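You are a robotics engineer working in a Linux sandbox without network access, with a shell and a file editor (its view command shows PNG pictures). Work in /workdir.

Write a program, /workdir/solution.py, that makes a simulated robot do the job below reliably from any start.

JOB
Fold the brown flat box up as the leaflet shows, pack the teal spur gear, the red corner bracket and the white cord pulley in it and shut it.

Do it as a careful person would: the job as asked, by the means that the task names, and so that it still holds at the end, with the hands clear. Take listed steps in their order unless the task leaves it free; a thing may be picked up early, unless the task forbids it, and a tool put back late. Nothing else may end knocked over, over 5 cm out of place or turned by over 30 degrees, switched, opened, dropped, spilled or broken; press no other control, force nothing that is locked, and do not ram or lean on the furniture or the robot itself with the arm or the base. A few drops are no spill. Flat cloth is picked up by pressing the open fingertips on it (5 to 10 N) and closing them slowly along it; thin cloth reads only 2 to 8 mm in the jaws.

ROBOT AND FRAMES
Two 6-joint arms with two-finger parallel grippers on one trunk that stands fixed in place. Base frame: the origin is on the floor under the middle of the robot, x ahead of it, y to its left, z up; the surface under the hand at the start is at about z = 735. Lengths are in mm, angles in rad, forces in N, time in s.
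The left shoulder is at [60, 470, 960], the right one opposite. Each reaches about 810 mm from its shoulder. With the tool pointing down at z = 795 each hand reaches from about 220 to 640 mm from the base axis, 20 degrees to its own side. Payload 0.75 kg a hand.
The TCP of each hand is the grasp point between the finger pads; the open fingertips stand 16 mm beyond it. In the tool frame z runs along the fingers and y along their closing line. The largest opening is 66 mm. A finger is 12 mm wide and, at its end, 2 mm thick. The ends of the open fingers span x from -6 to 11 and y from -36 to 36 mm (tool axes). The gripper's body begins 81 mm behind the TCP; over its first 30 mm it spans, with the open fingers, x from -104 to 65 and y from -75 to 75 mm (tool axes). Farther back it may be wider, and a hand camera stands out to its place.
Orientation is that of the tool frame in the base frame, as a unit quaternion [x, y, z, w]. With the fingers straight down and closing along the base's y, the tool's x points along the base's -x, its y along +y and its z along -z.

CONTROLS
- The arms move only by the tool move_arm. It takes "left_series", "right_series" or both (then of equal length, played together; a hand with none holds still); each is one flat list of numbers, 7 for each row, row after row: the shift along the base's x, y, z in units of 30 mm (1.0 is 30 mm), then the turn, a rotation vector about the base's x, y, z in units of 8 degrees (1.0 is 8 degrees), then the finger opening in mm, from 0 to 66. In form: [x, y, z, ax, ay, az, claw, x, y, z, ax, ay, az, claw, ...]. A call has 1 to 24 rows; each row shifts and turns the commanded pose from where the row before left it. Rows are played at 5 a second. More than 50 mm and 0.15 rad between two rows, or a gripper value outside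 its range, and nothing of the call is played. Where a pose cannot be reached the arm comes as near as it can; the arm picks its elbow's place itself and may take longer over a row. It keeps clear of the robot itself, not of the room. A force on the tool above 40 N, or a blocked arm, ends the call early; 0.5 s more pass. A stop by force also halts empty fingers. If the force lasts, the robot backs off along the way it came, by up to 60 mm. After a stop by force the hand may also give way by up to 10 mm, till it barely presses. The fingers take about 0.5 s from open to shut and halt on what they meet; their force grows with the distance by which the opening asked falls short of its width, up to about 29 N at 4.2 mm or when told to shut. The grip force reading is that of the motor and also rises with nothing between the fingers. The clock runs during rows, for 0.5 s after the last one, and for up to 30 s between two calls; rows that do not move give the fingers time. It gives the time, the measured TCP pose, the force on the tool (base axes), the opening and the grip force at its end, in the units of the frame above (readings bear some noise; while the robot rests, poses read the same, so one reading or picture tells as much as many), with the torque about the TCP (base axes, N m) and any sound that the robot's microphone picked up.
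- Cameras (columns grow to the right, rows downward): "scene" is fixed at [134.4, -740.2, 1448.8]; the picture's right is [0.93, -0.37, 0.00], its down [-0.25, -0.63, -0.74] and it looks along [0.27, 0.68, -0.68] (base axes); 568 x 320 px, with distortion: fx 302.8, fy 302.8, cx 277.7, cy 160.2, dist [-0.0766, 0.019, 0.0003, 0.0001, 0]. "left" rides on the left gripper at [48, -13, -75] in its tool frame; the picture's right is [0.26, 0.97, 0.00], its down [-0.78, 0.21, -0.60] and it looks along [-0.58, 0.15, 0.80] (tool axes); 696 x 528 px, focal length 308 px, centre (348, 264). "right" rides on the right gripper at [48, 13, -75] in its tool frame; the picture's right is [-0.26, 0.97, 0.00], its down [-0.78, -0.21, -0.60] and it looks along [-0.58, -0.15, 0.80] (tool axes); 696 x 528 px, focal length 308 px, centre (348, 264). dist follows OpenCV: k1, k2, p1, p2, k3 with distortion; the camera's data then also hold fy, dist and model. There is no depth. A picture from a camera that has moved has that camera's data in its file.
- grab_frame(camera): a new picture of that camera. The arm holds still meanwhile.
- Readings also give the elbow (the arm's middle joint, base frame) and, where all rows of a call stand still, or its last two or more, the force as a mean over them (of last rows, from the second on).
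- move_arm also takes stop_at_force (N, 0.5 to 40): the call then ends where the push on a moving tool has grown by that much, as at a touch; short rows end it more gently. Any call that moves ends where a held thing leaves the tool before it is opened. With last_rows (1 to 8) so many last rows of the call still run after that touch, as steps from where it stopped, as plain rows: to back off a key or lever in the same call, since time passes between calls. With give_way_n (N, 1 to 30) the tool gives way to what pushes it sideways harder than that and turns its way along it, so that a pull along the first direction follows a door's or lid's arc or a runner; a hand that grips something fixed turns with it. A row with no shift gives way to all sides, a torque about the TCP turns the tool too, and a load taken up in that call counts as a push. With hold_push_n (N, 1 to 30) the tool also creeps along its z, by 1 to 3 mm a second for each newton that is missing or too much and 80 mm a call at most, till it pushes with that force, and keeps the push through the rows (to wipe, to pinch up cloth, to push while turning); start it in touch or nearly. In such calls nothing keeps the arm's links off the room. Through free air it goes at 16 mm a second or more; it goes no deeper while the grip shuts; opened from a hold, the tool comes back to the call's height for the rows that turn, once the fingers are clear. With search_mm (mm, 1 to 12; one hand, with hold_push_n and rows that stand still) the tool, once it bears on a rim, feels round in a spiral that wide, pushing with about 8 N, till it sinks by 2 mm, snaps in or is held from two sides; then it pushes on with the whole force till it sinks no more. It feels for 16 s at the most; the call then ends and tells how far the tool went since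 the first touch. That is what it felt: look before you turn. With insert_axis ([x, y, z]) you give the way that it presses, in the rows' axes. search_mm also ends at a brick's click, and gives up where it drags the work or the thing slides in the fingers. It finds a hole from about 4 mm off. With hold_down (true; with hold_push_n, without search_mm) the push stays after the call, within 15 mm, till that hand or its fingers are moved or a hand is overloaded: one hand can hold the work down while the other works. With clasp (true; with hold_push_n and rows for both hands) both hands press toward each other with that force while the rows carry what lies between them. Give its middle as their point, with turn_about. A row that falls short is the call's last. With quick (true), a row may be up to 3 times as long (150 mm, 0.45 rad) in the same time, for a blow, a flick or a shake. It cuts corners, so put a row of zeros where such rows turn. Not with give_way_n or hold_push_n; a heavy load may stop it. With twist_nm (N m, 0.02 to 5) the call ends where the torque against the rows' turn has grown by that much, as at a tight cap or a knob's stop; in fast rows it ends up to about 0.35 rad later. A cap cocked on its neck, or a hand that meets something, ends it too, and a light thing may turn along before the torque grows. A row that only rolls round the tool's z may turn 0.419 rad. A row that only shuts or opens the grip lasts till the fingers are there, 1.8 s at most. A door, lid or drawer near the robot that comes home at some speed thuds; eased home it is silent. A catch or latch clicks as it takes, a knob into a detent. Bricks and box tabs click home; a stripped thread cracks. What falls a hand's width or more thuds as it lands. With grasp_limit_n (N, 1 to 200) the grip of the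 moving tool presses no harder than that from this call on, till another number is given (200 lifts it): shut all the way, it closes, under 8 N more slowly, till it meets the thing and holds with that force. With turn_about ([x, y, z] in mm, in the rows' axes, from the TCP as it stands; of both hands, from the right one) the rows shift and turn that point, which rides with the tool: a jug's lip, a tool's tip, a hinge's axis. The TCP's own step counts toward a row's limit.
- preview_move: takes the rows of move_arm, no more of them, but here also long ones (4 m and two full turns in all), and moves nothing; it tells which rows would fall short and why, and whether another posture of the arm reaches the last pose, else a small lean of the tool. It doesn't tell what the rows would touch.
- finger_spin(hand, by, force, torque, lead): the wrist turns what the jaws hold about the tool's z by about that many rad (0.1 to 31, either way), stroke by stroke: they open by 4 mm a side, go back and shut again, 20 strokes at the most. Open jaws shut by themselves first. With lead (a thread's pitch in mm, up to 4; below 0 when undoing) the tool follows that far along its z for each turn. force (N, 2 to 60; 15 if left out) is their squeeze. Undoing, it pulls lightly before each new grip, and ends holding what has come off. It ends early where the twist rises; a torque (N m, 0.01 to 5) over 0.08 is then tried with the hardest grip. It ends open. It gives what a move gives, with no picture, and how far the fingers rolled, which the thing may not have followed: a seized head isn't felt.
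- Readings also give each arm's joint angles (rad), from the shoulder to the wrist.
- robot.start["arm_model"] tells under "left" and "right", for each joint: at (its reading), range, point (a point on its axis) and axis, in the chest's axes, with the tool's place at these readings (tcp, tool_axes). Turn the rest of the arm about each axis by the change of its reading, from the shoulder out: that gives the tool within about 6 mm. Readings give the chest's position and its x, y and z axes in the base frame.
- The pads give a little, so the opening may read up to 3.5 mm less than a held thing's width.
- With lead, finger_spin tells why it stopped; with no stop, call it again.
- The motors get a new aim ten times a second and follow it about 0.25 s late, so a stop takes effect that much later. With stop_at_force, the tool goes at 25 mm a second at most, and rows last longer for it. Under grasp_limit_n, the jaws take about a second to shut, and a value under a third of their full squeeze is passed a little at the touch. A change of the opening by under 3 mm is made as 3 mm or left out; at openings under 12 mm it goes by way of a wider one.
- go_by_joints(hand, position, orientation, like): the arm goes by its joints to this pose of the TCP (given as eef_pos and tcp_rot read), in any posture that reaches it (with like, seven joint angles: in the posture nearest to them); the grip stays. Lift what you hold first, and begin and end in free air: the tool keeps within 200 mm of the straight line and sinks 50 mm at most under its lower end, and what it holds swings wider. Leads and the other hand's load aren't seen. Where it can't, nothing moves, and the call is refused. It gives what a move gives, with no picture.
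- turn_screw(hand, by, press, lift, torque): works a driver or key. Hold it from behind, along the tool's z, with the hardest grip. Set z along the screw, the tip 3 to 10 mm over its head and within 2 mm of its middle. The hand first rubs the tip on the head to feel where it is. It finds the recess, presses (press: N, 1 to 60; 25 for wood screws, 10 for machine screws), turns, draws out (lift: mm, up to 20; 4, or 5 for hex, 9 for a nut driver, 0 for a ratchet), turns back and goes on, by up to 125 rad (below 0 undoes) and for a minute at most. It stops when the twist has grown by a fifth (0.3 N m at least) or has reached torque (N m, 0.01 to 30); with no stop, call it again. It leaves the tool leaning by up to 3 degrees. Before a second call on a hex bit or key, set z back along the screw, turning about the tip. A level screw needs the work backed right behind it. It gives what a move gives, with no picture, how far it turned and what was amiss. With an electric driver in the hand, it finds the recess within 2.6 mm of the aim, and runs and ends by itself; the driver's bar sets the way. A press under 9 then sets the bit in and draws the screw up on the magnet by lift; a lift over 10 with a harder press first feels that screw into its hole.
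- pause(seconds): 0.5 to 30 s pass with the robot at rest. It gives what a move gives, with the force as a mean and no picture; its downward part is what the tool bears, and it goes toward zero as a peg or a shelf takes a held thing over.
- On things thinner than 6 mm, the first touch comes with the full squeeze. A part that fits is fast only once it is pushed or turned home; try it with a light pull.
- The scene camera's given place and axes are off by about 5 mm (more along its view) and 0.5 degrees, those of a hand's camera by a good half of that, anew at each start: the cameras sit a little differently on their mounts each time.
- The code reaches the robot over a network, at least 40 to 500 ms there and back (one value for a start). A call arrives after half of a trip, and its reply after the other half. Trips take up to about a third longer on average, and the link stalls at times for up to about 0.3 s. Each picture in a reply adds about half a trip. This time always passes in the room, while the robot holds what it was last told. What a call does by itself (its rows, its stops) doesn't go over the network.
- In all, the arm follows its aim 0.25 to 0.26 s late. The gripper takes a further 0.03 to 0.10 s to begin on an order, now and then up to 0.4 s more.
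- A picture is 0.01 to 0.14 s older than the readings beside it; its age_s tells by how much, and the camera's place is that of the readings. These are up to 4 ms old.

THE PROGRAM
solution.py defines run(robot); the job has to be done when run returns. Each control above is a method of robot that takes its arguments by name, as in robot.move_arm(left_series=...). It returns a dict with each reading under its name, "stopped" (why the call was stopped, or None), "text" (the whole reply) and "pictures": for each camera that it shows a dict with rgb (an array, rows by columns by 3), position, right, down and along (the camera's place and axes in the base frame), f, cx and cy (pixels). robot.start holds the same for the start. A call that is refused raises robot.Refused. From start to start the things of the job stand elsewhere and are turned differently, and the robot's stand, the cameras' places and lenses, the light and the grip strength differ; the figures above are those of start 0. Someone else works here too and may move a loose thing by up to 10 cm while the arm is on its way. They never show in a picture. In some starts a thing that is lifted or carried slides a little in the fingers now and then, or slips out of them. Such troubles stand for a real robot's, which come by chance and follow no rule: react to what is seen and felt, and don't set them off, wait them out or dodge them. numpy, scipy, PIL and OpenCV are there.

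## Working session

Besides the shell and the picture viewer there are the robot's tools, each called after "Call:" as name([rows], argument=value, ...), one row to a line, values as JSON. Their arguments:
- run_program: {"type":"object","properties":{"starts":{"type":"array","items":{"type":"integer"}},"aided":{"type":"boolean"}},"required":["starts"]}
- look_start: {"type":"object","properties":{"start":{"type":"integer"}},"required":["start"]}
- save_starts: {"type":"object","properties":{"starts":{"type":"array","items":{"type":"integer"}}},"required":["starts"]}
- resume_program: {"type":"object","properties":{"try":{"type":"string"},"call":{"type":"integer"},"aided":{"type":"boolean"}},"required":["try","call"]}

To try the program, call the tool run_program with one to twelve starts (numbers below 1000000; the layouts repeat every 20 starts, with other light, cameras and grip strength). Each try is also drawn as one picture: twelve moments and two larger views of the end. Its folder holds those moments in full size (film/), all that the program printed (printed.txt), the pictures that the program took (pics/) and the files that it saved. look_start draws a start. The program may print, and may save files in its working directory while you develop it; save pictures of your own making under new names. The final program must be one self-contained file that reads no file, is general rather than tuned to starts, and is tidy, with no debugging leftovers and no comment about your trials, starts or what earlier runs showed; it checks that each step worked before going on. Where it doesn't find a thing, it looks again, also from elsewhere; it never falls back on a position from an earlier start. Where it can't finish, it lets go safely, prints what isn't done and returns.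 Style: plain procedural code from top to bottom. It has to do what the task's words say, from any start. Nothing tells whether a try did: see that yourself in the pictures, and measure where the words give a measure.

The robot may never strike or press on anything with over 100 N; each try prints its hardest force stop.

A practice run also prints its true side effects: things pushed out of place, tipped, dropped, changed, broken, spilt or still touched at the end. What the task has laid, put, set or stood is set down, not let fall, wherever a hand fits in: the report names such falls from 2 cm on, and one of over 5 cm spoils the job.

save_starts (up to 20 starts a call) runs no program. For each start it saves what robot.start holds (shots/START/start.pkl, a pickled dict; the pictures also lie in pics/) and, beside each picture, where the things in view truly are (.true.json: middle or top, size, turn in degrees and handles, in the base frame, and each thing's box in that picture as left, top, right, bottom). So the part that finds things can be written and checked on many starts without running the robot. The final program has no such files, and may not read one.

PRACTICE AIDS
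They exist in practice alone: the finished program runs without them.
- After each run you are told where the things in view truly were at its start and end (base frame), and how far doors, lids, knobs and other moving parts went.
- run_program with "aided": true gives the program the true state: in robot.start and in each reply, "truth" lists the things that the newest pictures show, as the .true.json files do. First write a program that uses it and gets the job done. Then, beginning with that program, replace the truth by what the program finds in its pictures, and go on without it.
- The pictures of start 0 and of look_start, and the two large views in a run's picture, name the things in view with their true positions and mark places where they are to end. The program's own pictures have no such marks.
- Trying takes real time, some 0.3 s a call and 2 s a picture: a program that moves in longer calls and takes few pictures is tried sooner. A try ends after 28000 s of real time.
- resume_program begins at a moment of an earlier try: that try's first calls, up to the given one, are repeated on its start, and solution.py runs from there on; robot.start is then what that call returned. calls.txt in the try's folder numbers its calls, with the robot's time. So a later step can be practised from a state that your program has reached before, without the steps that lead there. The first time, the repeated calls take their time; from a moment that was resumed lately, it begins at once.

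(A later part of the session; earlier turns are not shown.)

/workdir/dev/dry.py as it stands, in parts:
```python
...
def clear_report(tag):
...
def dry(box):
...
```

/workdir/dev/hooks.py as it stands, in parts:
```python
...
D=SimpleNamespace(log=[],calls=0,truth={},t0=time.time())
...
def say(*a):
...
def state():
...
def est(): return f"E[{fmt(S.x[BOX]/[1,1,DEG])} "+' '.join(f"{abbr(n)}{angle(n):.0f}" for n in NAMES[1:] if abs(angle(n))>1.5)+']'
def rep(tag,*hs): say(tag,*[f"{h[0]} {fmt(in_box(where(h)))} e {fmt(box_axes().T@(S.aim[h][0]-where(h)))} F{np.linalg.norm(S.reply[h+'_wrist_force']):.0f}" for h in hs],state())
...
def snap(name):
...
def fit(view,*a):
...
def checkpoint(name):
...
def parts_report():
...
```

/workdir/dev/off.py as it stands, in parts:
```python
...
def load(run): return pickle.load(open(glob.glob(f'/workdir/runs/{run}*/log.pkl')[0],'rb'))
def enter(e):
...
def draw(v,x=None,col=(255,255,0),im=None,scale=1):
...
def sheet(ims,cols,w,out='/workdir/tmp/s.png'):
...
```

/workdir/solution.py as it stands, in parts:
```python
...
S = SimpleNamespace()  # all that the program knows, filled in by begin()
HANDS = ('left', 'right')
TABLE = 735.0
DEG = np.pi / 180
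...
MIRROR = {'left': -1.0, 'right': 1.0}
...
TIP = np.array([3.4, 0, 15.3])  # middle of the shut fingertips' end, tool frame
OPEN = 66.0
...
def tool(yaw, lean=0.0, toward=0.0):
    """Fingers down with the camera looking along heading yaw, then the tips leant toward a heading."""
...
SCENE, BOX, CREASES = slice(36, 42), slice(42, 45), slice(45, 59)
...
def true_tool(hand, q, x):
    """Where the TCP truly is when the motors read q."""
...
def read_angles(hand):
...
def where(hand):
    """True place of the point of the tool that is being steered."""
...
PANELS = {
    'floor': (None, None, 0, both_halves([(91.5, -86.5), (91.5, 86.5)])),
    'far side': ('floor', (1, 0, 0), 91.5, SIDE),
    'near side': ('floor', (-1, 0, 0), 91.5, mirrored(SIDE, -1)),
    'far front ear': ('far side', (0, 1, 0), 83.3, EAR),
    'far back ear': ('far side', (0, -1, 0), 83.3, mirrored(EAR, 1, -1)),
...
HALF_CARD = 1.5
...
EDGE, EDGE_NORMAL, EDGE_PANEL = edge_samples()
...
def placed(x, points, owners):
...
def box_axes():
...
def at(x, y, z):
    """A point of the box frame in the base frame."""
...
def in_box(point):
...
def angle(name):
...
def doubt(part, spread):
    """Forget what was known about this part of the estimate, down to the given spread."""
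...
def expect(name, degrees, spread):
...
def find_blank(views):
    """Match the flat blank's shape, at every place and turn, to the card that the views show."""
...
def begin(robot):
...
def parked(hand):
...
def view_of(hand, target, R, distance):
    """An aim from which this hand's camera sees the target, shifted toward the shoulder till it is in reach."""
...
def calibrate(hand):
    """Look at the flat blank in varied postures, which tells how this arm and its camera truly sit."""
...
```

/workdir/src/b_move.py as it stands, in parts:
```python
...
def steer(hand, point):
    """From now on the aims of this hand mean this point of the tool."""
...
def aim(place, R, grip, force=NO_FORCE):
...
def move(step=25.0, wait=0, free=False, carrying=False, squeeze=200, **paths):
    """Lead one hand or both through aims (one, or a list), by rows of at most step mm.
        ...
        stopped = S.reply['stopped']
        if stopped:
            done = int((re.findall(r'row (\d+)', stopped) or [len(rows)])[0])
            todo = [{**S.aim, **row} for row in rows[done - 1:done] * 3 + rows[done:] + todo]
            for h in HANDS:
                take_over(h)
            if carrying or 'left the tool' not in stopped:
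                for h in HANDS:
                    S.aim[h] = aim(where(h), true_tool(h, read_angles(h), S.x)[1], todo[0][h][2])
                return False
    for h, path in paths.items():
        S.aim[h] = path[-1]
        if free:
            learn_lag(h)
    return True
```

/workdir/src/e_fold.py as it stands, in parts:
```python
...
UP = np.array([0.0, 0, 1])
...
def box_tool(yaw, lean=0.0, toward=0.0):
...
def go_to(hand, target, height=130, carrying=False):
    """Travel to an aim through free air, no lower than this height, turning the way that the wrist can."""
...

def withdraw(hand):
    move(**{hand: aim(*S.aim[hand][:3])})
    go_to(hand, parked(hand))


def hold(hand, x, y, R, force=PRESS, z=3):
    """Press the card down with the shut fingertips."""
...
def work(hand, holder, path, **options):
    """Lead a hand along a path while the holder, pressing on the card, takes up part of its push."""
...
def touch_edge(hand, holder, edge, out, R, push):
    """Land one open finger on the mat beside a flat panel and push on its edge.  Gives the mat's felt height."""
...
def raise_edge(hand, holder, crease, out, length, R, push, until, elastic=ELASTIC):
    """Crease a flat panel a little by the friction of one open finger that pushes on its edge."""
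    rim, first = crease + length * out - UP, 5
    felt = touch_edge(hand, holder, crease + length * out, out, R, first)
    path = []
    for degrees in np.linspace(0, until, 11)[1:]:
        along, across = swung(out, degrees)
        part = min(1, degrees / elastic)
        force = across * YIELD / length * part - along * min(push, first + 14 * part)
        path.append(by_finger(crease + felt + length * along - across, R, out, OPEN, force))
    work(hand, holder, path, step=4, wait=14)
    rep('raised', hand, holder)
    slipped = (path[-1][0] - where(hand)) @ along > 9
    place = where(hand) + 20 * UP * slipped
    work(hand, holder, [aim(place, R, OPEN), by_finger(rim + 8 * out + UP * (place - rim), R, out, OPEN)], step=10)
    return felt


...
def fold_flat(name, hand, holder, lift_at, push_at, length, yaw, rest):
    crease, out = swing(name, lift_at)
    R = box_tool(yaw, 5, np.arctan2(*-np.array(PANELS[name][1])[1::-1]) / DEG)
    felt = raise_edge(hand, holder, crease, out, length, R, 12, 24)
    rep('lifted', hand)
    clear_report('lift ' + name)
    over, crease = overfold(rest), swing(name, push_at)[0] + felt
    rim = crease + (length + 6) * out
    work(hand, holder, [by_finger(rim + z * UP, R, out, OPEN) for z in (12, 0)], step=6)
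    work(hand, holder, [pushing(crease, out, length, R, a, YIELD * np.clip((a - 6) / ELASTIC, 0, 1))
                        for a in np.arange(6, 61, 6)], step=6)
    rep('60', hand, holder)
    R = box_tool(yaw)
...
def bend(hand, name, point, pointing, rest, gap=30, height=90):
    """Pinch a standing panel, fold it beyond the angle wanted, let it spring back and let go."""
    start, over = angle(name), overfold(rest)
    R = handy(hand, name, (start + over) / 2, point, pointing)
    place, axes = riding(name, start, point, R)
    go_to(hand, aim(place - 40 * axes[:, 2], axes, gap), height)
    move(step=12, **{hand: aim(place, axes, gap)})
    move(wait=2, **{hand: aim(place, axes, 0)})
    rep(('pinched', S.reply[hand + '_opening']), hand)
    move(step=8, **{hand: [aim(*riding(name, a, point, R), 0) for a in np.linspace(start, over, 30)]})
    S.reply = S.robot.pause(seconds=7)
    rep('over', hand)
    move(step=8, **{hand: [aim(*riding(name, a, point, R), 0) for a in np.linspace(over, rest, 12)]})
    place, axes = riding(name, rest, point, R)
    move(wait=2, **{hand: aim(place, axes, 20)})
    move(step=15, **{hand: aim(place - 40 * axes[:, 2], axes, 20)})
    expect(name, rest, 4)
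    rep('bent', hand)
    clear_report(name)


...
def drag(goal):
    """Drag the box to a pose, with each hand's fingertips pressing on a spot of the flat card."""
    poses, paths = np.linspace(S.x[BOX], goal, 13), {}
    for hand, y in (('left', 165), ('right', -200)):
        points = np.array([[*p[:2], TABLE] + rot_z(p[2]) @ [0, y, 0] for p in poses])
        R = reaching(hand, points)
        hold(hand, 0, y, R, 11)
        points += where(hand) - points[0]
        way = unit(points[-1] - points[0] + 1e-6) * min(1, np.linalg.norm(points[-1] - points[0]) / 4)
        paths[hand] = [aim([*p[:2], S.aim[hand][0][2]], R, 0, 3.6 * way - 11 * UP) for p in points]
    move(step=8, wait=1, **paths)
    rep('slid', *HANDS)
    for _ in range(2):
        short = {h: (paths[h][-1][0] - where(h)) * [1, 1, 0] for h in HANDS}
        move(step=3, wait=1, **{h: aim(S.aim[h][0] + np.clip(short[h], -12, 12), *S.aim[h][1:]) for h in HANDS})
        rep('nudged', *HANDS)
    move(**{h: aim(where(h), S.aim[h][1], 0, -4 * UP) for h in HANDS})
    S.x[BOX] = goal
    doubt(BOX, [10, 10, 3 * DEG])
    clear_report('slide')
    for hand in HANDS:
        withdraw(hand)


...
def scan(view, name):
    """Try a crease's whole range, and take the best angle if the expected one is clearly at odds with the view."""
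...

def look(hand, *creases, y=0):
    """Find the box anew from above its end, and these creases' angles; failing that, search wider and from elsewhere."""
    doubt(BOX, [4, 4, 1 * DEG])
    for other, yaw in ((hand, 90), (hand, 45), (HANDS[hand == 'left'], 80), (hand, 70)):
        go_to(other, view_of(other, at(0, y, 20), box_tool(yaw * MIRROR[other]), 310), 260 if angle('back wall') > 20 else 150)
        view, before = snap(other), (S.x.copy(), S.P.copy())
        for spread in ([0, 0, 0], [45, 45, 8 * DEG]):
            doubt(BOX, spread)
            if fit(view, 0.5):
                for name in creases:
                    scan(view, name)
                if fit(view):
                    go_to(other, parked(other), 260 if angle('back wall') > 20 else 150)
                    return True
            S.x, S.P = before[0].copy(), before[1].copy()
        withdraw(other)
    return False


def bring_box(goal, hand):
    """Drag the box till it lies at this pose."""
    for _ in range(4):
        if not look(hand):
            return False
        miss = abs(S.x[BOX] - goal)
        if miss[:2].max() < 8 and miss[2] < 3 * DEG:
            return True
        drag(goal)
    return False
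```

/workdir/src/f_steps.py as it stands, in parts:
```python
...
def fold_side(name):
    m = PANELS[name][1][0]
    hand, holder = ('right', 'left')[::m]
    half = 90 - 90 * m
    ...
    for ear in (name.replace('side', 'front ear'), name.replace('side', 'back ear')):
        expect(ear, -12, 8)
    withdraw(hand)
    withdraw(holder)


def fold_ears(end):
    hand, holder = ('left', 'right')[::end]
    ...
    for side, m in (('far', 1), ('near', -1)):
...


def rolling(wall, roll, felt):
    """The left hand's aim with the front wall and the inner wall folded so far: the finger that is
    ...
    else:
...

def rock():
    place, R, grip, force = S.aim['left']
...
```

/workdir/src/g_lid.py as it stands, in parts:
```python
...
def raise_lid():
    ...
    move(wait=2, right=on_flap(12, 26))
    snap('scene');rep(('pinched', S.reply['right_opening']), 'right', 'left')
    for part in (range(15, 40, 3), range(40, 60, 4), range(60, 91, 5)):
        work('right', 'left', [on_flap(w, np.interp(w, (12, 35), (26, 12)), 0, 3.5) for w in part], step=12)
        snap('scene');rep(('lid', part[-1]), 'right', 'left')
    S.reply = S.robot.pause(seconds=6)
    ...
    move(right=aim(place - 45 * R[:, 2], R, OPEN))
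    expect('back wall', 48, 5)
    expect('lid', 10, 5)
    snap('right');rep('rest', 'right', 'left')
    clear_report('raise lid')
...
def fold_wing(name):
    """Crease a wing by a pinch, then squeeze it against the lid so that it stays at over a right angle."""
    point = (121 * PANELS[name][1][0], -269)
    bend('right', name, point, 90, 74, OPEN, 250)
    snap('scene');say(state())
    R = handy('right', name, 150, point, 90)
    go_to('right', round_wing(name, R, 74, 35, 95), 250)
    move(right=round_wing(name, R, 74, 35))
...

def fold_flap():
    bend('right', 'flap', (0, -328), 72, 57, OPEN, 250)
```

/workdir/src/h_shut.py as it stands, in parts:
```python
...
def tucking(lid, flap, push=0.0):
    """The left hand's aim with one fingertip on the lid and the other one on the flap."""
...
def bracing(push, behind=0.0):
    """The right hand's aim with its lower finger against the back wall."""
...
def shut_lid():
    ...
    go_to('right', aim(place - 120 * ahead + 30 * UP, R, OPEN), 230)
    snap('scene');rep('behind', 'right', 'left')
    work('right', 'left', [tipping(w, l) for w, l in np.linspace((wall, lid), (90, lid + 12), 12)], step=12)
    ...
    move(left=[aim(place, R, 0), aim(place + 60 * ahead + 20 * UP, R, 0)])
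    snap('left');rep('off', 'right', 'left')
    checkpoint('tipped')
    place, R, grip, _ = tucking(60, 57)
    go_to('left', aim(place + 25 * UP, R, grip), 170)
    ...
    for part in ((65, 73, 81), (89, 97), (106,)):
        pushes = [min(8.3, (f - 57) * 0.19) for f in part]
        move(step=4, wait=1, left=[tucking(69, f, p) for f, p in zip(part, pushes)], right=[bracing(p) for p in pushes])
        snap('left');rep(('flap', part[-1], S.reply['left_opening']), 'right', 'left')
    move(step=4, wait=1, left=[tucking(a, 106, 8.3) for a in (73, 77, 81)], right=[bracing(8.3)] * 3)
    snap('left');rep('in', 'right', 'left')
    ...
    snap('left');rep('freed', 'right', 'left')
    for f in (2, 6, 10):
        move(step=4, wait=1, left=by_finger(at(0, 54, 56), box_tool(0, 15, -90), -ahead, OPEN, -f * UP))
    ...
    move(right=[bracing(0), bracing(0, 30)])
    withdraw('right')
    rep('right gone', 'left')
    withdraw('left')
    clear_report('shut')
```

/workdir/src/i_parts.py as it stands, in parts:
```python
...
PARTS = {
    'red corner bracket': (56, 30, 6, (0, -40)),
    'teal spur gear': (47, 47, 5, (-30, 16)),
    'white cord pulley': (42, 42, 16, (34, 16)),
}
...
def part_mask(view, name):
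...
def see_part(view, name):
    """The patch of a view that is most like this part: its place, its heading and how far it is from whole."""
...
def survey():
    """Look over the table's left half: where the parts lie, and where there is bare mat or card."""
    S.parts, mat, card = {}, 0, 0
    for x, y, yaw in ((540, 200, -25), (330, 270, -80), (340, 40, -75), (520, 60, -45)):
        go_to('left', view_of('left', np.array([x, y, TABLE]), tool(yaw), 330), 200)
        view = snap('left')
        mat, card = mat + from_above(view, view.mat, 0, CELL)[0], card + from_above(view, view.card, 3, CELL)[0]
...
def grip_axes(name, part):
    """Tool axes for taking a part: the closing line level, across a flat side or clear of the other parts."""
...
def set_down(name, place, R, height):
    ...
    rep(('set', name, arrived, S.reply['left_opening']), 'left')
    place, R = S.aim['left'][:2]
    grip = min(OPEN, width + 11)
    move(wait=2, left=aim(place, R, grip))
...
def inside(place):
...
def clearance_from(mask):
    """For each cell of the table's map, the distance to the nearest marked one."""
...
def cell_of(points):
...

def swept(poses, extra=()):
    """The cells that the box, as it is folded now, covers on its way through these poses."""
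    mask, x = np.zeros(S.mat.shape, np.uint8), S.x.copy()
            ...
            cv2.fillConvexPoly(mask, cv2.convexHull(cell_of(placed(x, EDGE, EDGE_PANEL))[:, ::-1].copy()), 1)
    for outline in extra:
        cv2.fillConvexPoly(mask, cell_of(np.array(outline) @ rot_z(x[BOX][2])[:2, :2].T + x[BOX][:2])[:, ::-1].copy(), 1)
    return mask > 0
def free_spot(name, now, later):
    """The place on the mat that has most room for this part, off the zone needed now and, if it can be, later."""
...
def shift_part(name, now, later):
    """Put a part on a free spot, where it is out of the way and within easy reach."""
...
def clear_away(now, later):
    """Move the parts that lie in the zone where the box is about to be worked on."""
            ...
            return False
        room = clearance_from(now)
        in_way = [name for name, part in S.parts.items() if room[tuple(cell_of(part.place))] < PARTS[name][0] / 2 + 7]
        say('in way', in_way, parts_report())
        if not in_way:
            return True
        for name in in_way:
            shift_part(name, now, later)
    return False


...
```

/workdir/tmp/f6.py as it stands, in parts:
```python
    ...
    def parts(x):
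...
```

```bash
cd /workdir && for s in 5 6 8 17; do cat runs/044_start$s/dbg.txt; done; cat > tmp/t4.py <<'E'
exec(open('dev/off.py').read())
ims=[]
for s in (6,8):
    L=load(f'044_start{s}')
    for e in L[21:]:
        v=enter(e);im=draw(v)
        for n in PARTS:
            im[part_mask(v,n)>0]=(0,255,255);p=see_part(v,n) 
            if p: print(s,n,p.place[:2].round(),round(p.heading),round(p.flaw,1))
        ims.append(im)
sheet(ims,4,440)
E
python3 tmp/t4.py
```

```text
2685.6 E[430.0,-70.0,0.0 ] T[438,-76,-1 ]
True right E[435.3,-72.3,-0.2 ]
True left E[440.0,-74.6,-0.7 ]
== checkpoint cal call 44
True brac 269.1,115.5 5 T[270.0, 116.0, 743.0] | gear 458.4,177.4 1 T[458.0, 176.0, 743.0] | pull 593.2,212.0 2 T[593.0, 210.0, 743.0]
== checkpoint survey call 52
 fit#25 left ok 255 / 288 E[440.2,-74.9,-0.7 ] T[438,-76,-1 ]
 fit#25 left ok 255 / 288 E[440.2,-74.9,-0.7 ] T[438,-76,-1 ]
 fit#26 right ok 192 / 199 E[440.3,-74.3,-0.7 ] T[438,-76,-1 ]
 fit#26 right ok 193 / 199 E[440.3,-74.3,-0.6 ] T[438,-76,-1 ]
real 76 calls 60
1872.6 E[460.0,-195.0,0.0 ] T[468,-201,-1 ]
  lag miss right 1.7,-3.2,2.9 -0.1,-0.1,-0.1
True right E[464.1,-194.3,-0.5 ]
  lag miss left 5.1,2.0,-0.7 0.1,0.1,0.8
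  lag miss left -0.9,1.7,-9.0 0.6,0.7,0.3
True left E[469.0,-195.5,-1.1 ]
== checkpoint cal call 44
True brac 332.1,24.7 11 T[332.0, 23.0, 743.0] | gear 444.9,149.2 1 T[446.0, 144.0, 743.0] | pull 574.3,164.3 2 T[577.0, 158.0, 743.0]
== checkpoint survey call 52
 fit#25 left ok 356 / 359 E[468.7,-195.4,-1.2 ] T[468,-201,-1 ]
 fit#25 left ok 356 / 359 E[468.7,-195.4,-1.2 ] T[468,-201,-1 ]
 fit#26 right ok 195 / 201 E[469.1,-195.2,-1.1 ] T[468,-201,-1 ]
 fit#26 right ok 195 / 201 E[469.1,-195.2,-1.1 ] T[468,-201,-1 ]
real 87 calls 60
  lag miss left -3.8,1.7,-1.9 0.1,0.2,-0.0
4101.9 E[505.0,-15.0,6.0 ] T[497,-9,6 ]
True right E[502.5,-12.4,6.2 ]
True left E[498.3,-9.2,6.5 ]
== checkpoint cal call 44
True brac 291.3,159.9 3 T[291.0, 161.0, 743.0] | gear 295.4,-24.2 10 T[295.0, -21.0, 743.0] | pull 663.3,177.9 2 T[663.0, 177.0, 743.0]
== checkpoint survey call 52
 fit#25 left ok 238 / 238 E[498.6,-9.1,6.3 ] T[497,-9,6 ]
 fit#25 left ok 238 / 238 E[498.6,-9.1,6.3 ] T[497,-9,6 ]
 fit#26 right ok 198 / 200 E[498.4,-9.0,6.5 ] T[497,-9,6 ]
 fit#26 right ok 198 / 200 E[498.4,-9.0,6.5 ] T[497,-9,6 ]
real 78 calls 60
2891.8 E[425.0,-160.0,-30.0 ] T[413,-158,-29 ]
True right E[418.4,-158.2,-29.4 ]
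  lag miss left 0.3,-0.9,-6.0 -0.1,-0.3,-0.2
True left E[416.6,-157.6,-29.2 ]
== checkpoint cal call 44
True brac 268.7,174.2 51 T[257.0, 184.0, 743.0] | gear 473.0,139.8 1 T[469.0, 140.0, 743.0] | pull 309.5,79.9 1 T[305.0, 79.0, 743.0]
== checkpoint survey call 52
 fit#25 left ok 280 / 321 E[416.8,-157.6,-29.2 ] T[413,-158,-29 ]
 fit#25 left ok 281 / 321 E[416.9,-157.6,-29.2 ] T[413,-158,-29 ]
 fit#26 right ok 197 / 202 E[417.0,-157.4,-29.2 ] T[413,-158,-29 ]
 fit#26 right ok 197 / 202 E[417.0,-157.4,-29.2 ] T[413,-158,-29 ]
real 76 calls 60
6 red corner bracket [352.  18.] 80 71.2
6 teal spur gear [445. 149.] 163 1.1
6 white cord pulley [575. 164.] 80 2.8
6 red corner bracket [333.  23.] 151 25.5
6 teal spur gear [446. 148.] 115 4.6
6 red corner bracket [332.  25.] 152 11.3
6 teal spur gear [445. 149.] 19 1.8
6 white cord pulley [574. 164.] 30 1.8
6 red corner bracket [337.  23.] 151 44.7
6 teal spur gear [445. 149.] 10 0.5
6 white cord pulley [575. 164.] 163 19.7
6 red corner bracket [332.  27.] 151 2.9
6 teal spur gear [445. 152.] 82 9.8
6 white cord pulley [575. 163.] 164 4.2
8 white cord pulley [663. 178.] 23 2.3
8 red corner bracket [289. 161.] 115 26.1
8 teal spur gear [295. -24.] 97 10.2
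8 red corner bracket [291. 160.] 114 2.7
8 teal spur gear [297. -23.] 85 38.7
8 white cord pulley [664. 178.] 30 3.8
8 teal spur gear [302. -26.] 60 51.9
8 teal spur gear [296. -22.] 21 16.0
8 white cord pulley [664. 177.] 49 1.6
8 teal spur gear [295. -22.] 98 36.2
```

View /workdir/tmp/s.png

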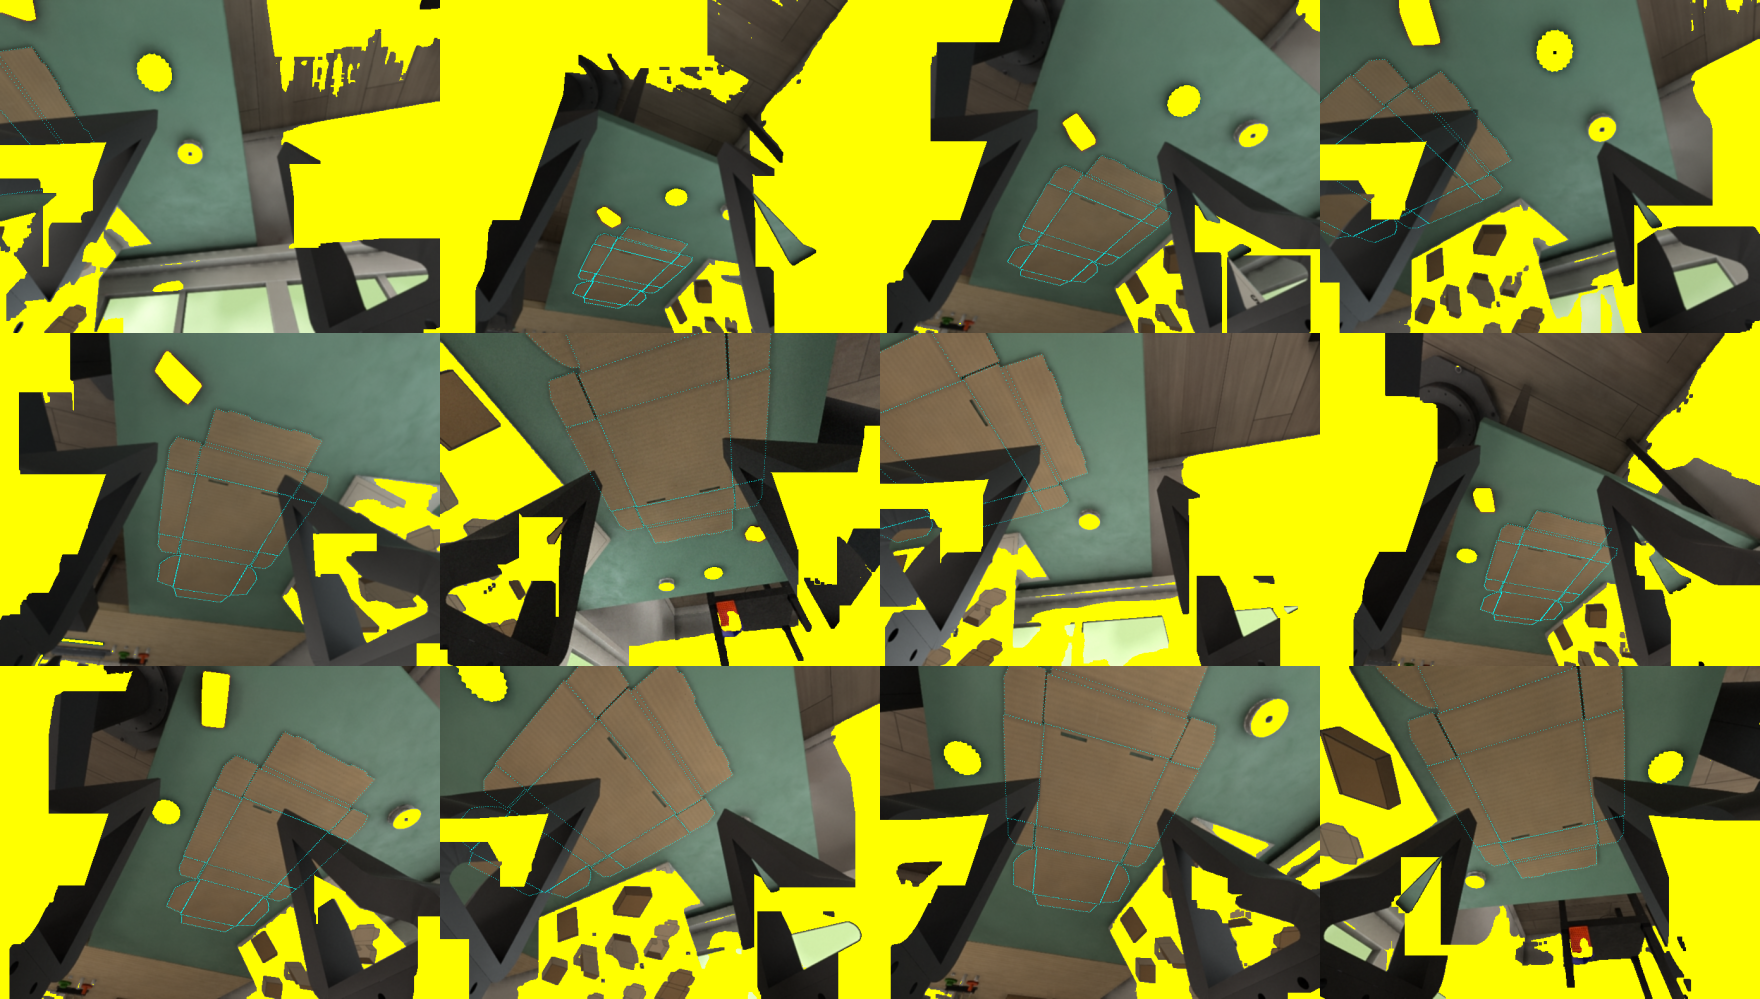

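```bash
cd /workdir && cut -c1-210 runs/035_start12/dbg.txt | sed 's/FS8[0-9]?* NS8[0-9]?* FFE[0-9]*?* FBE[0-9]*?* NFE[0-9]*?* NBE[0-9]*?* //' ; cut -c1-230 runs/043_start12/dbg.txt | sed 's/FS[0-9]*?* NS[0-9]*?* FFE[0-9]*?* FBE[0-9]*?* NFE[0-9]*?* NBE[0-9]*?* FW[0-9]*?* //'
```

```text
land l 1.8,165.6,3.6 e -1.8,-1.0,0.1 F13 r 1.8,-43.2,4.7 e -1.8,-0.8,-0.7 F32 T[362,-13,-2 FS86 NS85 FFE87 FBE87 NFE87 NBE87]
raised l 2.0,155.4,37.0 e -2.0,-0.1,-1.9 F14 r 1.9,-43.3,4.6 e -1.9,-0.7,-0.6 F33 T[362,-13,-2 WT19 IW19]
lifted l 0.6,170.8,40.1 e -0.6,1.8,-0.2 F11 T[362,-13,-2 WT5 IW5]
((0, 45), 0.0) l 48.3,191.2,28.9 e -3.3,-6.5,-2.6 F14 r 2.5,-43.0,4.8 e -2.5,-1.0,-0.8 F33 T[363,-12,-2 WT20 IW20]
((45, 45), 0.0) l 48.0,129.6,85.6 e -3.0,-0.3,-2.6 F11 r 2.5,-42.8,4.9 e -2.5,-1.2,-0.9 F30 T[363,-12,-2 FW40 WT33 IW23]
((90, 45), 0.0) l 44.7,56.8,88.0 e 0.3,3.1,0.2 F11 r 2.5,-42.8,4.9 e -2.5,-1.2,-0.9 F30 T[363,-12,-2 FW90 WT29 IW19]
((90, 80), 62.0) l 41.2,67.9,53.0 e 3.8,6.5,1.4 F9 r 2.6,-42.7,4.9 e -2.6,-1.3,-0.9 F30 T[363,-12,-2 FW91 WT57 IW24]
((90, 155), 29.6) l 45.1,74.8,8.8 e -0.1,-1.5,4.8 F8 r 2.7,-42.8,4.9 e -2.7,-1.2,-0.9 F31 T[363,-12,-2 FW90 WT79 IW79]
('shut', 8.4, 23.8) l 45.4,85.0,7.5 e -0.4,-2.0,1.5 F15 T[363,-12,-2 FW90 WT70 IW110]
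('eased', 14.6, 1.1) l 45.8,81.8,9.0 e -0.8,-0.8,-0.0 F9 T[363,-12,-2 FW90 WT68 IW106]
('light', 8.6, 11.5) l 45.8,83.3,9.0 e -0.8,-0.3,-0.0 F4 T[363,-12,-2 FW90 WT70 IW110]
== checkpoint shut call 17
  lag miss right 0.5,3.7,5.3 0.6,-0.6,0.1
('press', 0, 8.6, 11.7) l 46.6,85.2,10.1 e -1.6,-2.2,-1.1 F1 r -61.7,76.6,57.2 e -0.3,1.4,-0.2 F12 T[364,-10,-2 FW90 WT70 IW110]
('press', 4, 8.6, 11.5) l 46.9,85.5,10.1 e -1.9,-2.5,-1.1 F1 r -61.2,77.0,57.1 e -0.8,1.0,-0.1 F14 T[364,-10,-2 FW90 WT70 IW110]
('press', 8, 8.6, 12.1) l 47.0,85.7,10.1 e -2.0,-2.7,-1.1 F1 r -61.1,77.5,56.9 e -0.9,0.5,0.1 F17 T[364,-10,-2 tilt1 FW90 WT70 IW110]
('press', 12, 8.6, 12.2) l 46.8,85.9,9.9 e -1.8,-2.9,-0.9 F0 r -61.0,77.8,56.7 e -1.0,0.2,0.3 F21 T[364,-9,-2 tilt1 FW90 WT72 IW108]
('press', 16, 8.6, 12.2) l 46.8,86.0,9.8 e -1.8,-3.0,-0.8 F1 r -60.9,77.7,56.4 e -1.1,0.3,0.6 F22 T[364,-9,-2 tilt1 FW90 WT74 IW106]
  ! 26 None heard: click, click
('press', 20, 8.6, 11.9) l 46.7,86.1,9.7 e -1.7,-3.1,-0.7 F1 r -60.9,77.5,55.5 e -1.1,0.5,1.5 F26 T[364,-9,-2 FW90 WT80 IW100]
['stopped', 'text', 'time_s', 'left_eef_pos', 'left_tcp_rot', 'left_wrist_force', 'left_mean force', 'left_ft_torque', 'left_opening', 'left_grip_force', 'left_joint angles', 'left_elbow', 'right_eef_pos', 'rig
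open l 47.3,81.3,10.0 e -2.3,-0.4,-1.0 F12 r -60.8,78.7,55.6 e -1.2,-0.7,1.4 F8 T[364,-8,-2 FW90 WT80 IW99]
gone l -107.1,323.3,226.0 e 0.3,0.4,-1.0 F7 r -60.6,78.8,55.6 e -1.4,-0.8,1.4 F8 T[364,-8,-2 FW90 WT80 IW99]
open l -107.7,323.8,225.6 e 0.8,-0.1,-0.6 F5 r -84.7,-295.1,225.3 e -0.5,-0.8,-0.3 F8 T[364,-8,-2 FW90 WT80 IW99]
CL front wall hands=3(rrail/cam)
E[365.5,-17.3,-2.0 FW90 WT90 IW90] T[364,-8,-2 FS89? NS89? FFE90? FBE87 NFE90 NBE87 FW90 WT80 IW99]
peek 1 T[364,-8,-2 FW90 WT80 IW99]
== checkpoint wall call 40
real 83 calls 40
behind r 0.1,-300.0,75.7 e -0.1,0.5,0.3 F6 l 0.2,77.3,56.7 e -0.2,2.7,0.9 F22 T[366,-11,-1 WT80 IW99 BW38 L16 FW97 NW96 FL57]
upright r -2.1,-84.2,70.8 e 2.1,-0.7,2.9 F9 l 0.2,77.1,56.5 e -0.2,2.9,1.1 F19 T[366,-11,-1 WT81 IW98 BW90 L29 FW97 NW96 FL57]
tipped r -1.8,-72.7,62.2 e 1.8,-0.1,3.8 F9 l 0.4,76.9,56.6 e -0.4,3.1,1.0 F21 T[366,-11,-1 WT81 IW98 BW90 L46 FW97 NW96 FL57]
tipped r 0.6,-69.2,49.3 e -0.6,5.7,6.2 F14 l 0.4,76.9,56.6 e -0.4,3.1,1.0 F22 T[366,-11,-1 WT81 IW98 BW90 L63 FW97 NW96 FL57]
off r -3.3,-62.5,51.1 e 3.3,-1.0,4.4 F8 l 0.9,140.3,78.4 e -0.9,-0.3,-0.8 F9 T[362,-2,-2 WT81 IW98 BW90 L60 FW97 NW96 FL57]
== checkpoint tipped call 12
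above r -3.2,-62.0,51.2 e 3.2,-1.5,4.4 F7 l -0.3,55.7,151.8 e 0.3,-0.2,-0.1 F4 T[363,0,-2 WT81? IW98? BW90 L58 FW97 NW96 FL57]
taken r -3.4,-61.8,50.0 e 3.4,-1.7,5.5 F5 l 1.4,66.1,103.9 e -1.4,-1.1,-0.3 F13 T[363,-3,-2 WT81? IW98? BW90 L70 FW97 NW96 FL58]
braced r -2.4,-67.3,66.6 e 2.4,-1.8,2.4 F5 l 1.3,66.3,104.0 e -1.3,-1.3,-0.4 F11 T[363,-3,-2 WT81? IW98? BW90 L70 FW97 NW96 FL58]
('flap', 81, 37.0) r -3.0,-66.7,66.8 e 3.0,-2.4,2.3 F10 l -0.3,62.4,98.5 e 0.3,-0.9,1.6 F9 T[362,-7,-1 WT81? IW98? BW89 L73 FW97 NW96 FL79]
('flap', 97, 33.6) r -2.4,-66.3,66.7 e 2.4,-2.7,2.3 F9 l -0.8,57.1,99.4 e 0.8,1.4,-0.7 F9 T[362,-5,-1 WT81 IW98 BW86 L75 FW97 NW96 FL104]
('flap', 106, 31.2) r -2.7,-65.9,66.8 e 2.7,-3.1,2.2 F8 l -1.1,52.6,100.9 e 1.1,4.1,-2.6 F8 T[361,-4,-1 WT81 IW98 BW86 L73 FW97 NW96 FL120]
in r -7.3,-61.2,67.8 e 7.3,-7.9,1.2 F7 l -7.0,53.3,72.4 e 7.0,9.2,-4.8 F5 T[358,0,0 WT81 IW98 BW87 L81 FW97 NW96 FL134]
freed r -6.5,-60.9,68.4 e 6.5,-8.1,0.6 F3 l -0.9,81.9,67.0 e 0.9,0.8,-0.0 F11 T[362,11,-1 WT81 IW98 BW88 L82 FW97 NW96 FL94]
('pressed', 2) r -6.4,-60.9,68.3 e 6.4,-8.1,0.7 F2 l 0.2,86.4,46.6 e -0.2,-0.5,0.8 F8 T[362,12,-1 WT81 IW98 BW89 L92 FW97 NW96 FL88]
('pressed', 6) r -6.3,-61.0,68.3 e 6.3,-8.0,0.7 F3 l 0.4,87.1,43.3 e -0.4,-1.3,4.2 F4 T[362,12,-1 WT81 IW98 BW89 L93 FW97 NW96 FL87]
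('pressed', 10) r -6.2,-61.0,68.2 e 6.2,-8.0,0.8 F2 l 0.4,86.7,43.0 e -0.4,-0.8,4.4 F11 T[362,12,-1 WT81 IW98 BW89 L94 FW97 NW96 FL86]
right gone l 0.1,86.4,43.1 e -0.1,-0.6,4.4 F11 T[362,12,-1 WT81 IW98 BW89 L94 FW97 NW96 FL86]
CL shut
T[362,11,-1 WT81 IW98 BW89 L94 FW97 NW96 FL86]
peek 13 T[362,11,-1 WT81 IW98 BW89 L94 FW97 NW96 FL86]
T[362,11,-1 WT81 IW98 BW89 L94 FW97 NW96 FL86]
real 248 calls 41
```

```bash
cd /workdir && python3 - <<'E'
p='/workdir/src/b_move.py';s=open(p).read()
s=s.replace("""    Gives False if a force, or the loss of a carried thing, ended the move.\"\"\"""","""    Gives False if a carried thing was lost; a stop by force raises RuntimeError.\"\"\"""")
s=s.replace("""                    S.aim[h] = aim(where(h), true_tool(h, read_angles(h), S.x)[1], todo[0][h][2])
                return False""","""                    S.aim[h] = aim(where(h), true_tool(h, read_angles(h), S.x)[1], todo[0][h][2])
                if 'left the tool' not in stopped:
                    raise RuntimeError(stopped)
                return False""")
open(p,'w').write(s)

p='/workdir/src/e_fold.py';s=open(p).read()
s=s.replace('''def withdraw(hand):
    move(**{hand: aim(*S.aim[hand][:3])})
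    go_to(hand, parked(hand))
''','''def headroom():
    """The height at which a hand passes over the box as it is folded now."""
    return max(130, placed(S.x, EDGE, EDGE_PANEL)[:, 2].max() - TABLE + 55)


def withdraw(*hands):
    for hand in hands:
        if S.aim[hand][3].any():
            move(**{hand: aim(*S.aim[hand][:3])})
        if np.linalg.norm(S.aim[hand][0] - parked(hand)[0]) > 1:
            go_to(hand, parked(hand), headroom() if hand == 'right' else 130)
''')
s=s.replace('''    felt = raise_edge(hand, holder, crease, out, length, R, 12, 24)
''','''    felt = raise_edge(hand, holder, crease, out, length, R, 12, 24 * (angle(name) < 8))
''')
s=s.replace('''    felt = touch_edge(hand, holder, crease + length * out, out, R, first)
    path = []
''','''    felt = touch_edge(hand, holder, crease + length * out, out, R, first * (until > 0))
    if until == 0:
        return felt
    path = []
''')
s=s.replace('''    rep(('pinched', S.reply[hand + '_opening']), hand)
''','''    rep(('pinched', S.reply[hand + '_opening']), hand)
    if not 0.6 < S.reply[hand + '_opening'] < 6:
        raise RuntimeError(f'the {name} is not between the fingers')
''')
s=s.replace('''    for hand in HANDS:
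        withdraw(hand)
''','''    withdraw(*HANDS)
''')
old=s[s.index("def look(hand, *creases, y=0):"):]
new='''def locate(view, creases):
    """Fit the box, and these creases' angles, to a view: near where it should be, else wider."""
    x, P = S.x.copy(), S.P.copy()
    for spread in ([4, 4, 1 * DEG], [45, 45, 8 * DEG]):
        doubt(BOX, spread)
        unsure = S.P.copy()
        if creases and fit(view, 0.5):
            S.x, S.P = np.r_[x[:BOX.start], S.x[BOX], x[CREASES]], unsure
            for name in creases:
                scan(view, name)
        if fit(view):
            return True
        S.x, S.P = x.copy(), P.copy()
    return False


def look(hand, *creases, y=0):
    """Find the box anew from above one of its ends; failing that, from elsewhere."""
    for viewer, yaw in ((hand, 90), (hand, 50), (HANDS[hand == 'left'], 80), (hand, 70)):
        height = headroom() if viewer == 'right' else 130
        target = view_of(viewer, at(0, y, 20), box_tool(yaw * MIRROR[viewer]), max(310, height + 150))
        go_to(viewer, target, height)
        found = locate(snap(viewer), creases)
        say('look', viewer, found, S.last[0].sum(), S.last[1].sum(), est(), state())
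        withdraw(viewer)
        if found:
            return
    raise LookupError('the box is not to be found')


def let_go():
    """Stop pushing, open the fingers a little and draw both hands back along their own axes."""
    for hand in HANDS:
        steer(hand, TIP)
    move(**{h: aim(where(h), S.aim[h][1], S.aim[h][2]) for h in HANDS})
    move(wait=2, **{h: aim(*S.aim[h][:2], min(OPEN, S.reply[h + '_opening'] + 14)) for h in HANDS})
    move(step=12, **{h: aim(S.aim[h][0] - 45 * S.aim[h][1][:, 2] + 10 * UP, *S.aim[h][1:3]) for h in HANDS})


def attempt(step, *arguments):
    """Do one step and take the hands away, also where a force, a refusal or a missed grip ends it early."""
    try:
        step(*arguments)
    except (RuntimeError, S.robot.Refused) as trouble:
        say('TROUBLE', step.__name__, arguments, trouble, state())
        let_go()
    withdraw('right', 'left')


def bring_box(goal, hand):
    """Drag the box till it lies at this pose."""
    for _ in range(5):
        look(hand)
        miss = abs(S.x[BOX] - goal)
        if miss[:2].max() < 7 and miss[2] < 3 * DEG:
            return True
        attempt(drag, goal)
    return False
'''
s=s.replace(old,new)
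s=s.replace('''    clear_report('slide')
    withdraw(*HANDS)
''','''    clear_report('slide')
''')
open(p,'w').write(s)

p='/workdir/src/f_steps.py';s=open(p).read()
s=s.replace('''        expect(ear, -12, 8)
    withdraw(hand)
    withdraw(holder)
''','''        expect(ear, -12, 8)
    withdraw(hand)
''')
old=s[s.index("def fold_ears(end):"):s.index("def rolling(")]
new='''def fold_ears(names):
    """Fold in these ears, which are at one end of the box."""
    end = PANELS[names[0]][1][1]
    hand, holder = ('left', 'right')[::end]
    hold(holder, 0, -180 * end, box_tool(0, 5, 90 * end), 12)
    for name in names:
        m = PANELS[PANELS[name][0]][1][0]
        bend(hand, name, (125 * m, 123 * end), 90 + 90 * m, 87)
    withdraw(hand)


'''
s=s.replace(old,new)
old=s[s.index("def rock():"):]
new='''def press_till_click(x, forces):
    """Press the right hand's fingertips on the wall's top, harder and harder, till the tabs click."""
    R = box_tool(90, 22, 35)
    move(free=True, right=[aim(at(x, 78, z), R, 0) for z in (75, 66)])
    for force in forces:
        move(step=4, wait=2, right=aim(at(x, 78, 57), R, 0, -force * UP))
        rep(('press', force, S.reply['left_opening']), 'left', 'right')
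        if 'click' in str(S.reply.get('heard')):
            return True
    return False


def lock_inner_wall():
    """Squeeze the inner wall upright with the left hand and press its tabs into their slots with the right one."""
    R = S.aim['left'][1]
    move(wait=4, left=aim(at(45, 83, 9), R, 0))
    rep(('shut', S.reply['left_opening']), 'left')
    if not 5 < S.reply['left_opening'] < 16:
        raise RuntimeError('the front wall is not between the fingers')
    S.x[BOX][:2] += box_axes()[:2, 1] * (in_box(where('left'))[1] - 83)
    move(wait=1, left=aim(at(45, 81, 9), R, 14))
    move(wait=5, squeeze=10, left=aim(at(45, 83, 9), R, 0, -3 * UP))
    move(right=aim(*S.aim['right'][:3]))
    move(right=[aim(at(-20, -85, 75), S.aim['right'][1], 0), aim(at(-75, -85, 85), box_tool(90, 22, 35), 0),
                aim(at(-75, 40, 80), box_tool(90, 22, 35), 0)])
    S.locked = press_till_click(-62, (0, 8, 14, 18, 21, 24, 27))
    place, axes = S.aim['right'][:2]
    move(right=aim(place, axes, 0, -3 * UP))
    move(wait=3, left=aim(at(45, 81, 9), R, 40))
    rep('open', 'left', 'right')
    move(left=aim(at(45, 83, 80), R, 40))
    withdraw('left')
    for force in (8, 12, 16, 19):
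        move(step=4, wait=2, right=aim(place, axes, 0, -force * UP))
        rep(('again', force), 'right')
    move(right=aim(place, axes, 0))


def roll_front_wall():
    """Fold the front wall up and roll the inner wall in over the ears."""
    hold('right', 0, -44, box_tool(0, 30, 90))
    felt = raise_edge('left', 'right', at(0, 143, HALF_CARD), box_axes()[:, 1], 54.5, box_tool(0, 5, -90), 12, 35, 38)
    rep('lifted', 'left')
    R = box_tool(0, 24, -90)
    go_to('left', aim(at(45, 208, 12) + felt, R, 0), 40)
    move(step=4, left=aim(at(45, 208, 1) + felt, R, 0))
    for part in ([(0, r) for r in range(10, 46, 5)], [(w, 45) for w in range(5, 91, 5)],
                 [(90, r) for r in range(50, 81, 5)], [(90, r) for r in range(85, 156, 5)]):
        work('left', 'right', [rolling(w, r, felt) for w, r in part], step=8)
        rep((part[-1], S.reply['left_opening']), 'left', 'right')
    for name in ('front wall', 'wall top', 'inner wall'):
        expect(name, 90, 2)
    lock_inner_wall()
    clear_report('front wall')
'''
s=s.replace(old,new);open(p,'w').write(s)

p='/workdir/src/g_lid.py';s=open(p).read()
s=s.replace("snap('scene');say(state())\n    R = handy","R = handy").replace("snap('scene');","").replace("snap('right');","")
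s=s.replace("expect('back wall', 48, 5)\n    expect('lid', 10, 5)","expect('back wall', 38, 4)\n    expect('lid', 16, 3)")
s=s.replace('''    rep(('pinched', S.reply['right_opening']), 'right', 'left')
''','''    rep(('pinched', S.reply['right_opening']), 'right', 'left')
    if S.reply['right_opening'] < 0.6:
        raise RuntimeError('the flap is not between the fingers')
''')
s=s.replace('''    point = (121 * PANELS[name][1][0], -269)
    bend('right', name, point, 90, 74, OPEN, 250)
''','''    point = (121 * PANELS[name][1][0], -269)
    hold('left', 0, -45, box_tool(0, 26, -90))
    if angle(name) < 60:
        bend('right', name, point, 90, 74, OPEN, 250)
''')
s=s.replace('''def fold_flap():
''','''def fold_flap():
    hold('left', 0, -45, box_tool(0, 26, -90))
''')
open(p,'w').write(s)

p='/workdir/src/h_shut.py';s=open(p).read()
s=s.replace("snap('scene');","").replace("snap('left');","").replace("    checkpoint('tipped')\n","")
s=s.replace('''    place, R = S.aim['left'][:2]
    move(left=[aim(place, R, 0), aim''','''    move(right=aim(where('right'), S.aim['right'][1], OPEN, 0.7 * ahead - 4.5 * UP))
    rep('eased', 'right', 'left')
    place, R = S.aim['left'][:2]
    move(left=[aim(place, R, 0), aim''')
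s=s.replace("min(8.3, (f - 57) * 0.19)","min(6, (f - 57) * 0.19)").replace("tucking(a, 106, 8.3)","tucking(a, 106, 6)").replace("bracing(8.3)","bracing(6)")
s=s.replace("for f in (2, 6, 10):","for f in (1, 3):")
s=s.replace('''    withdraw('right')
    rep('right gone', 'left')
    withdraw('left')
''','''    for name in ('back wall', 'lid', 'flap'):
        expect(name, 90, 3)
''')
open(p,'w').write(s)

p='/workdir/src/i_parts.py';s=open(p).read()
s=s.replace('''    for x, y, yaw in ((540, 200, -25), (330, 270, -80), (340, 40, -75), (520, 60, -45)):
        go_to('left', view_of('left', np.array([x, y, TABLE]), tool(yaw), 330), 200)
''','''    for x, y, yaw in ((290, 300, -75), (290, 130, -70), (430, 170, -45), (450, 260, -15)):
        go_to('left', aim([x, y, TABLE + 215], tool(yaw), OPEN), 200)
''')
open(p,'w').write(s)
E
cat > src/z_run.py <<'E'


# ---------------------------------------------------------------- the job

ENDS_POSE = np.array([362, -15, 0.0])  # where both hands reach the front wall and the lid
BESIDE_SIDES = [(-172, -90), (172, -90), (172, 90), (-172, 90)]  # where fingers land on the mat, box frame
BEFORE_FRONT = [(-15, 190), (62, 190), (62, 230), (-15, 230)]
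TRIES = 3


def find_box():
    move(free=True, left=parked('left'), right=parked('right'))
    view = snap('scene')
    S.x[BOX] = find_blank([view])[1:]
    fit(view)
    for hand in ('right', 'left'):
        if not (calibrate(hand) or calibrate(hand)):
            return False
        withdraw(hand)
    return True


def place_for_sides():
    survey()
    edge = np.percentile(S.cells[S.mat & (abs(S.cells[..., 1] - 50) < 150)][:, 0], 1)
    pose = np.array([np.clip(edge + 156, 400, 425), -90, -10 * DEG])
    say('edge', edge)
    cleared = clear_away(swept([S.x[BOX], pose], BESIDE_SIDES), swept([pose, ENDS_POSE], BEFORE_FRONT))
    withdraw('left')
    return cleared and bring_box(pose, 'right')


def sides_up():
    for name in ('far side', 'near side'):
        for _ in range(TRIES):
            if angle(name) < 78:
                attempt(fold_side, name)
                look('right', name)
    return min(angle('far side'), angle('near side')) >= 78


def place_for_ends():
    zone = swept([S.x[BOX], ENDS_POSE], BEFORE_FRONT)
    survey()
    cleared = clear_away(zone, zone)
    withdraw('left')
    return cleared and bring_box(ENDS_POSE, 'left')


def ears_in():
    for end, hand, y in (('front', 'left', 60), ('back', 'right', -60)):
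        ears = [f'far {end} ear', f'near {end} ear']
        for tries in range(TRIES + 1):
            look(hand, *ears, y=y)
            standing_out = [name for name in ears if angle(name) < 70]
            if not standing_out:
                break
            if tries == TRIES:
                return False
            attempt(fold_ears, standing_out)
    return True


def front_wall_in():
    S.locked = False
    look('left', y=60)
    for _ in range(TRIES):
        attempt(roll_front_wall)
        look('left', 'front wall', y=40)
        if S.locked:
            return True
    return False


def lid_up():
    look('right', y=-150)
    for _ in range(TRIES):
        attempt(raise_lid)
        look('right', 'back wall', y=-130)
        if angle('back wall') > 25:
            return True
    return False


def wings_and_flap_in():
    for name, least in (('far wing', 85), ('near wing', 85), ('flap', 40)):
        for _ in range(TRIES):
            if angle(name) < least:
                attempt(*((fold_flap,) if name == 'flap' else (fold_wing, name)))
                look('right', name, y=-130)
        if angle(name) < least:
            return False
    return True


def parts_in():
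    for _ in range(TRIES):
        for name in PARTS:
            if name not in S.parts or not inside(S.parts[name].place):
                look('left', y=20)
                attempt(pack, name)
        go_to('left', view_of('left', at(0, -10, 0), box_tool(-90), 250))
        view = snap('left')
        withdraw('left')
        S.parts = {name: see_part(view, name) for name in PARTS if see_part(view, name)}
        say('packed', parts_report(), state())
        if sum(inside(part.place) for part in S.parts.values()) == len(PARTS):
            return True
    return False


def lid_shut():
    look('left', y=20)
    attempt(shut_lid)
    look('left', 'lid')
    return angle('back wall') + angle('lid') > 172


STEPS = (('find the flat box', find_box), ('lay it where both hands reach its sides', place_for_sides),
         ('fold the sides up', sides_up), ('lay it where both hands reach its ends', place_for_ends),
         ('fold the ears in', ears_in), ('roll the front wall in', front_wall_in), ('raise the lid', lid_up),
         ('fold the wings and the flap in', wings_and_flap_in), ('pack the parts', parts_in), ('shut the lid', lid_shut))
E
cat > mk.sh <<'E'
#!/bin/bash
# usage: mk.sh experiment.py [out] -> solution.py with hooks
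cd /workdir; cat src/[a-z]_*.py dev/hooks.py dev/dry.py $1 > ${2:-solution.py}; python3 -m py_compile ${2:-solution.py}
E
sed -i 's/\[a-y\]/[a-z]/' dev/off.py
cat >> dev/hooks.py <<'E'
def steps(first=0,last=99):
    D.verbose=False
    for i,(what,step) in list(enumerate(STEPS))[first:last]:
        say('#### STEP',i,what,'t',S.reply['time_s'],'real',round(time.time()-D.t0))
        try: ok=step()
        except Exception as e:
            import traceback;say('EXC',traceback.format_exc()[-600:]);ok=False
        say('#### RESULT',i,ok,est(),state());checkpoint(f's{i}')
        if not ok: return False
    return True
E
cat > dev/full.py <<'E'
def main(robot):
    begin(robot);steps()
E
python3 - <<'E'
p='/workdir/src/i_parts.py';s=open(p).read()
s=s.replace("def swept(poses, extra=()):","def swept(poses, extra=None):")
s=s.replace('''    """The cells that the box, as it is folded now, covers on its way through these poses."""''','''    """The cells that the box covers on its way through these poses, and an extra outline at the last one."""''')
s=s.replace('''    for outline in extra:
        cv2.fillConvexPoly(mask, cell_of(np.array(outline) @''','''    if extra:
        cv2.fillConvexPoly(mask, cell_of(np.array(extra) @''')
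s=s.replace('''    for _ in range(4):
        if not (survey() or survey()):
            return False
        room = clearance_from(now)
''','''    room = clearance_from(now)
    for _ in range(4):
        if len(S.parts) < len(PARTS) and not survey():
            continue
''')
s=s.replace('''        for name in in_way:
            shift_part(name, now, later)
    return False''','''        for name in in_way:
            shift_part(name, now, later)
        survey()
    return False''')
open(p,'w').write(s)
E
cat > tmp/t5.py <<'E'
exec(open('dev/off.py').read())
ims=[]
for s in (5,6,8,17):
    st,D.truth=pickle.load(open(f'runs/044_start{s}/cp_survey.pkl','rb'));vars(S).update(st)
    edge = np.percentile(S.cells[S.mat & (abs(S.cells[..., 1] - 50) < 150)][:, 0], 1)
    pose = np.array([np.clip(edge + 156, 400, 425), -90, -10 * DEG]);print(s,edge)
    im=np.dstack([S.card*100,S.mat*120,S.card*100]).astype(np.uint8)
    for ph in (0,1):
        if ph==0: now,later=swept([S.x[BOX], pose], BESIDE_SIDES), swept([pose, ENDS_POSE], BEFORE_FRONT)
        else:
            for n in ('far side','near side'): expect(n,88,1)
            now=later=swept([pose, ENDS_POSE], BEFORE_FRONT);S.mat|=S.card;S.x[BOX]=pose;S.card=swept([pose]*2);S.mat&=~S.card
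        im[...,2*ph][now]=255
        room=clearance_from(now)
        for n,p in S.parts.items():
            cv2.circle(im,tuple(cell_of(p.place)[::-1]),1,(255,255,255),-1)
            if room[tuple(cell_of(p.place))]<PARTS[n][0]/2+7:
                sp=free_spot(n,now,later);print(' ',ph,n,p.place[:2].round(),grip_axes(n,p)[0],'->',sp)
                if sp is not None: p.place=sp;cv2.circle(im,tuple(cell_of(sp)[::-1]),5,(0,255,255*ph),1)
    ims.append(cv2.resize(im[::-1,::-1][:140,:170],None,fx=3,fy=3,interpolation=0))
sheet(ims,4,420)
E
python3 tmp/t5.py
```

```text
5 145.0
  1 teal spur gear [458. 177.] 14 -> [495. 205. 735.]
  1 red corner bracket [269. 116.] 14 -> [305. 245. 735.]
6 255.0
  0 red corner bracket [332.  25.] 14 -> [505. 200. 735.]
  1 teal spur gear [445. 149.] 14 -> [350. 260. 735.]
8 250.0
  0 teal spur gear [295. -24.] 14 -> [310. 255. 735.]
  1 red corner bracket [291. 160.] 14 -> [385. 265. 735.]
17 155.0
  0 white cord pulley [309.  80.] 14 -> [500. 210. 735.]
  1 teal spur gear [473. 140.] 14 -> [540. 145. 735.]
  1 red corner bracket [269. 174.] 14 -> [350. 265. 735.]
```

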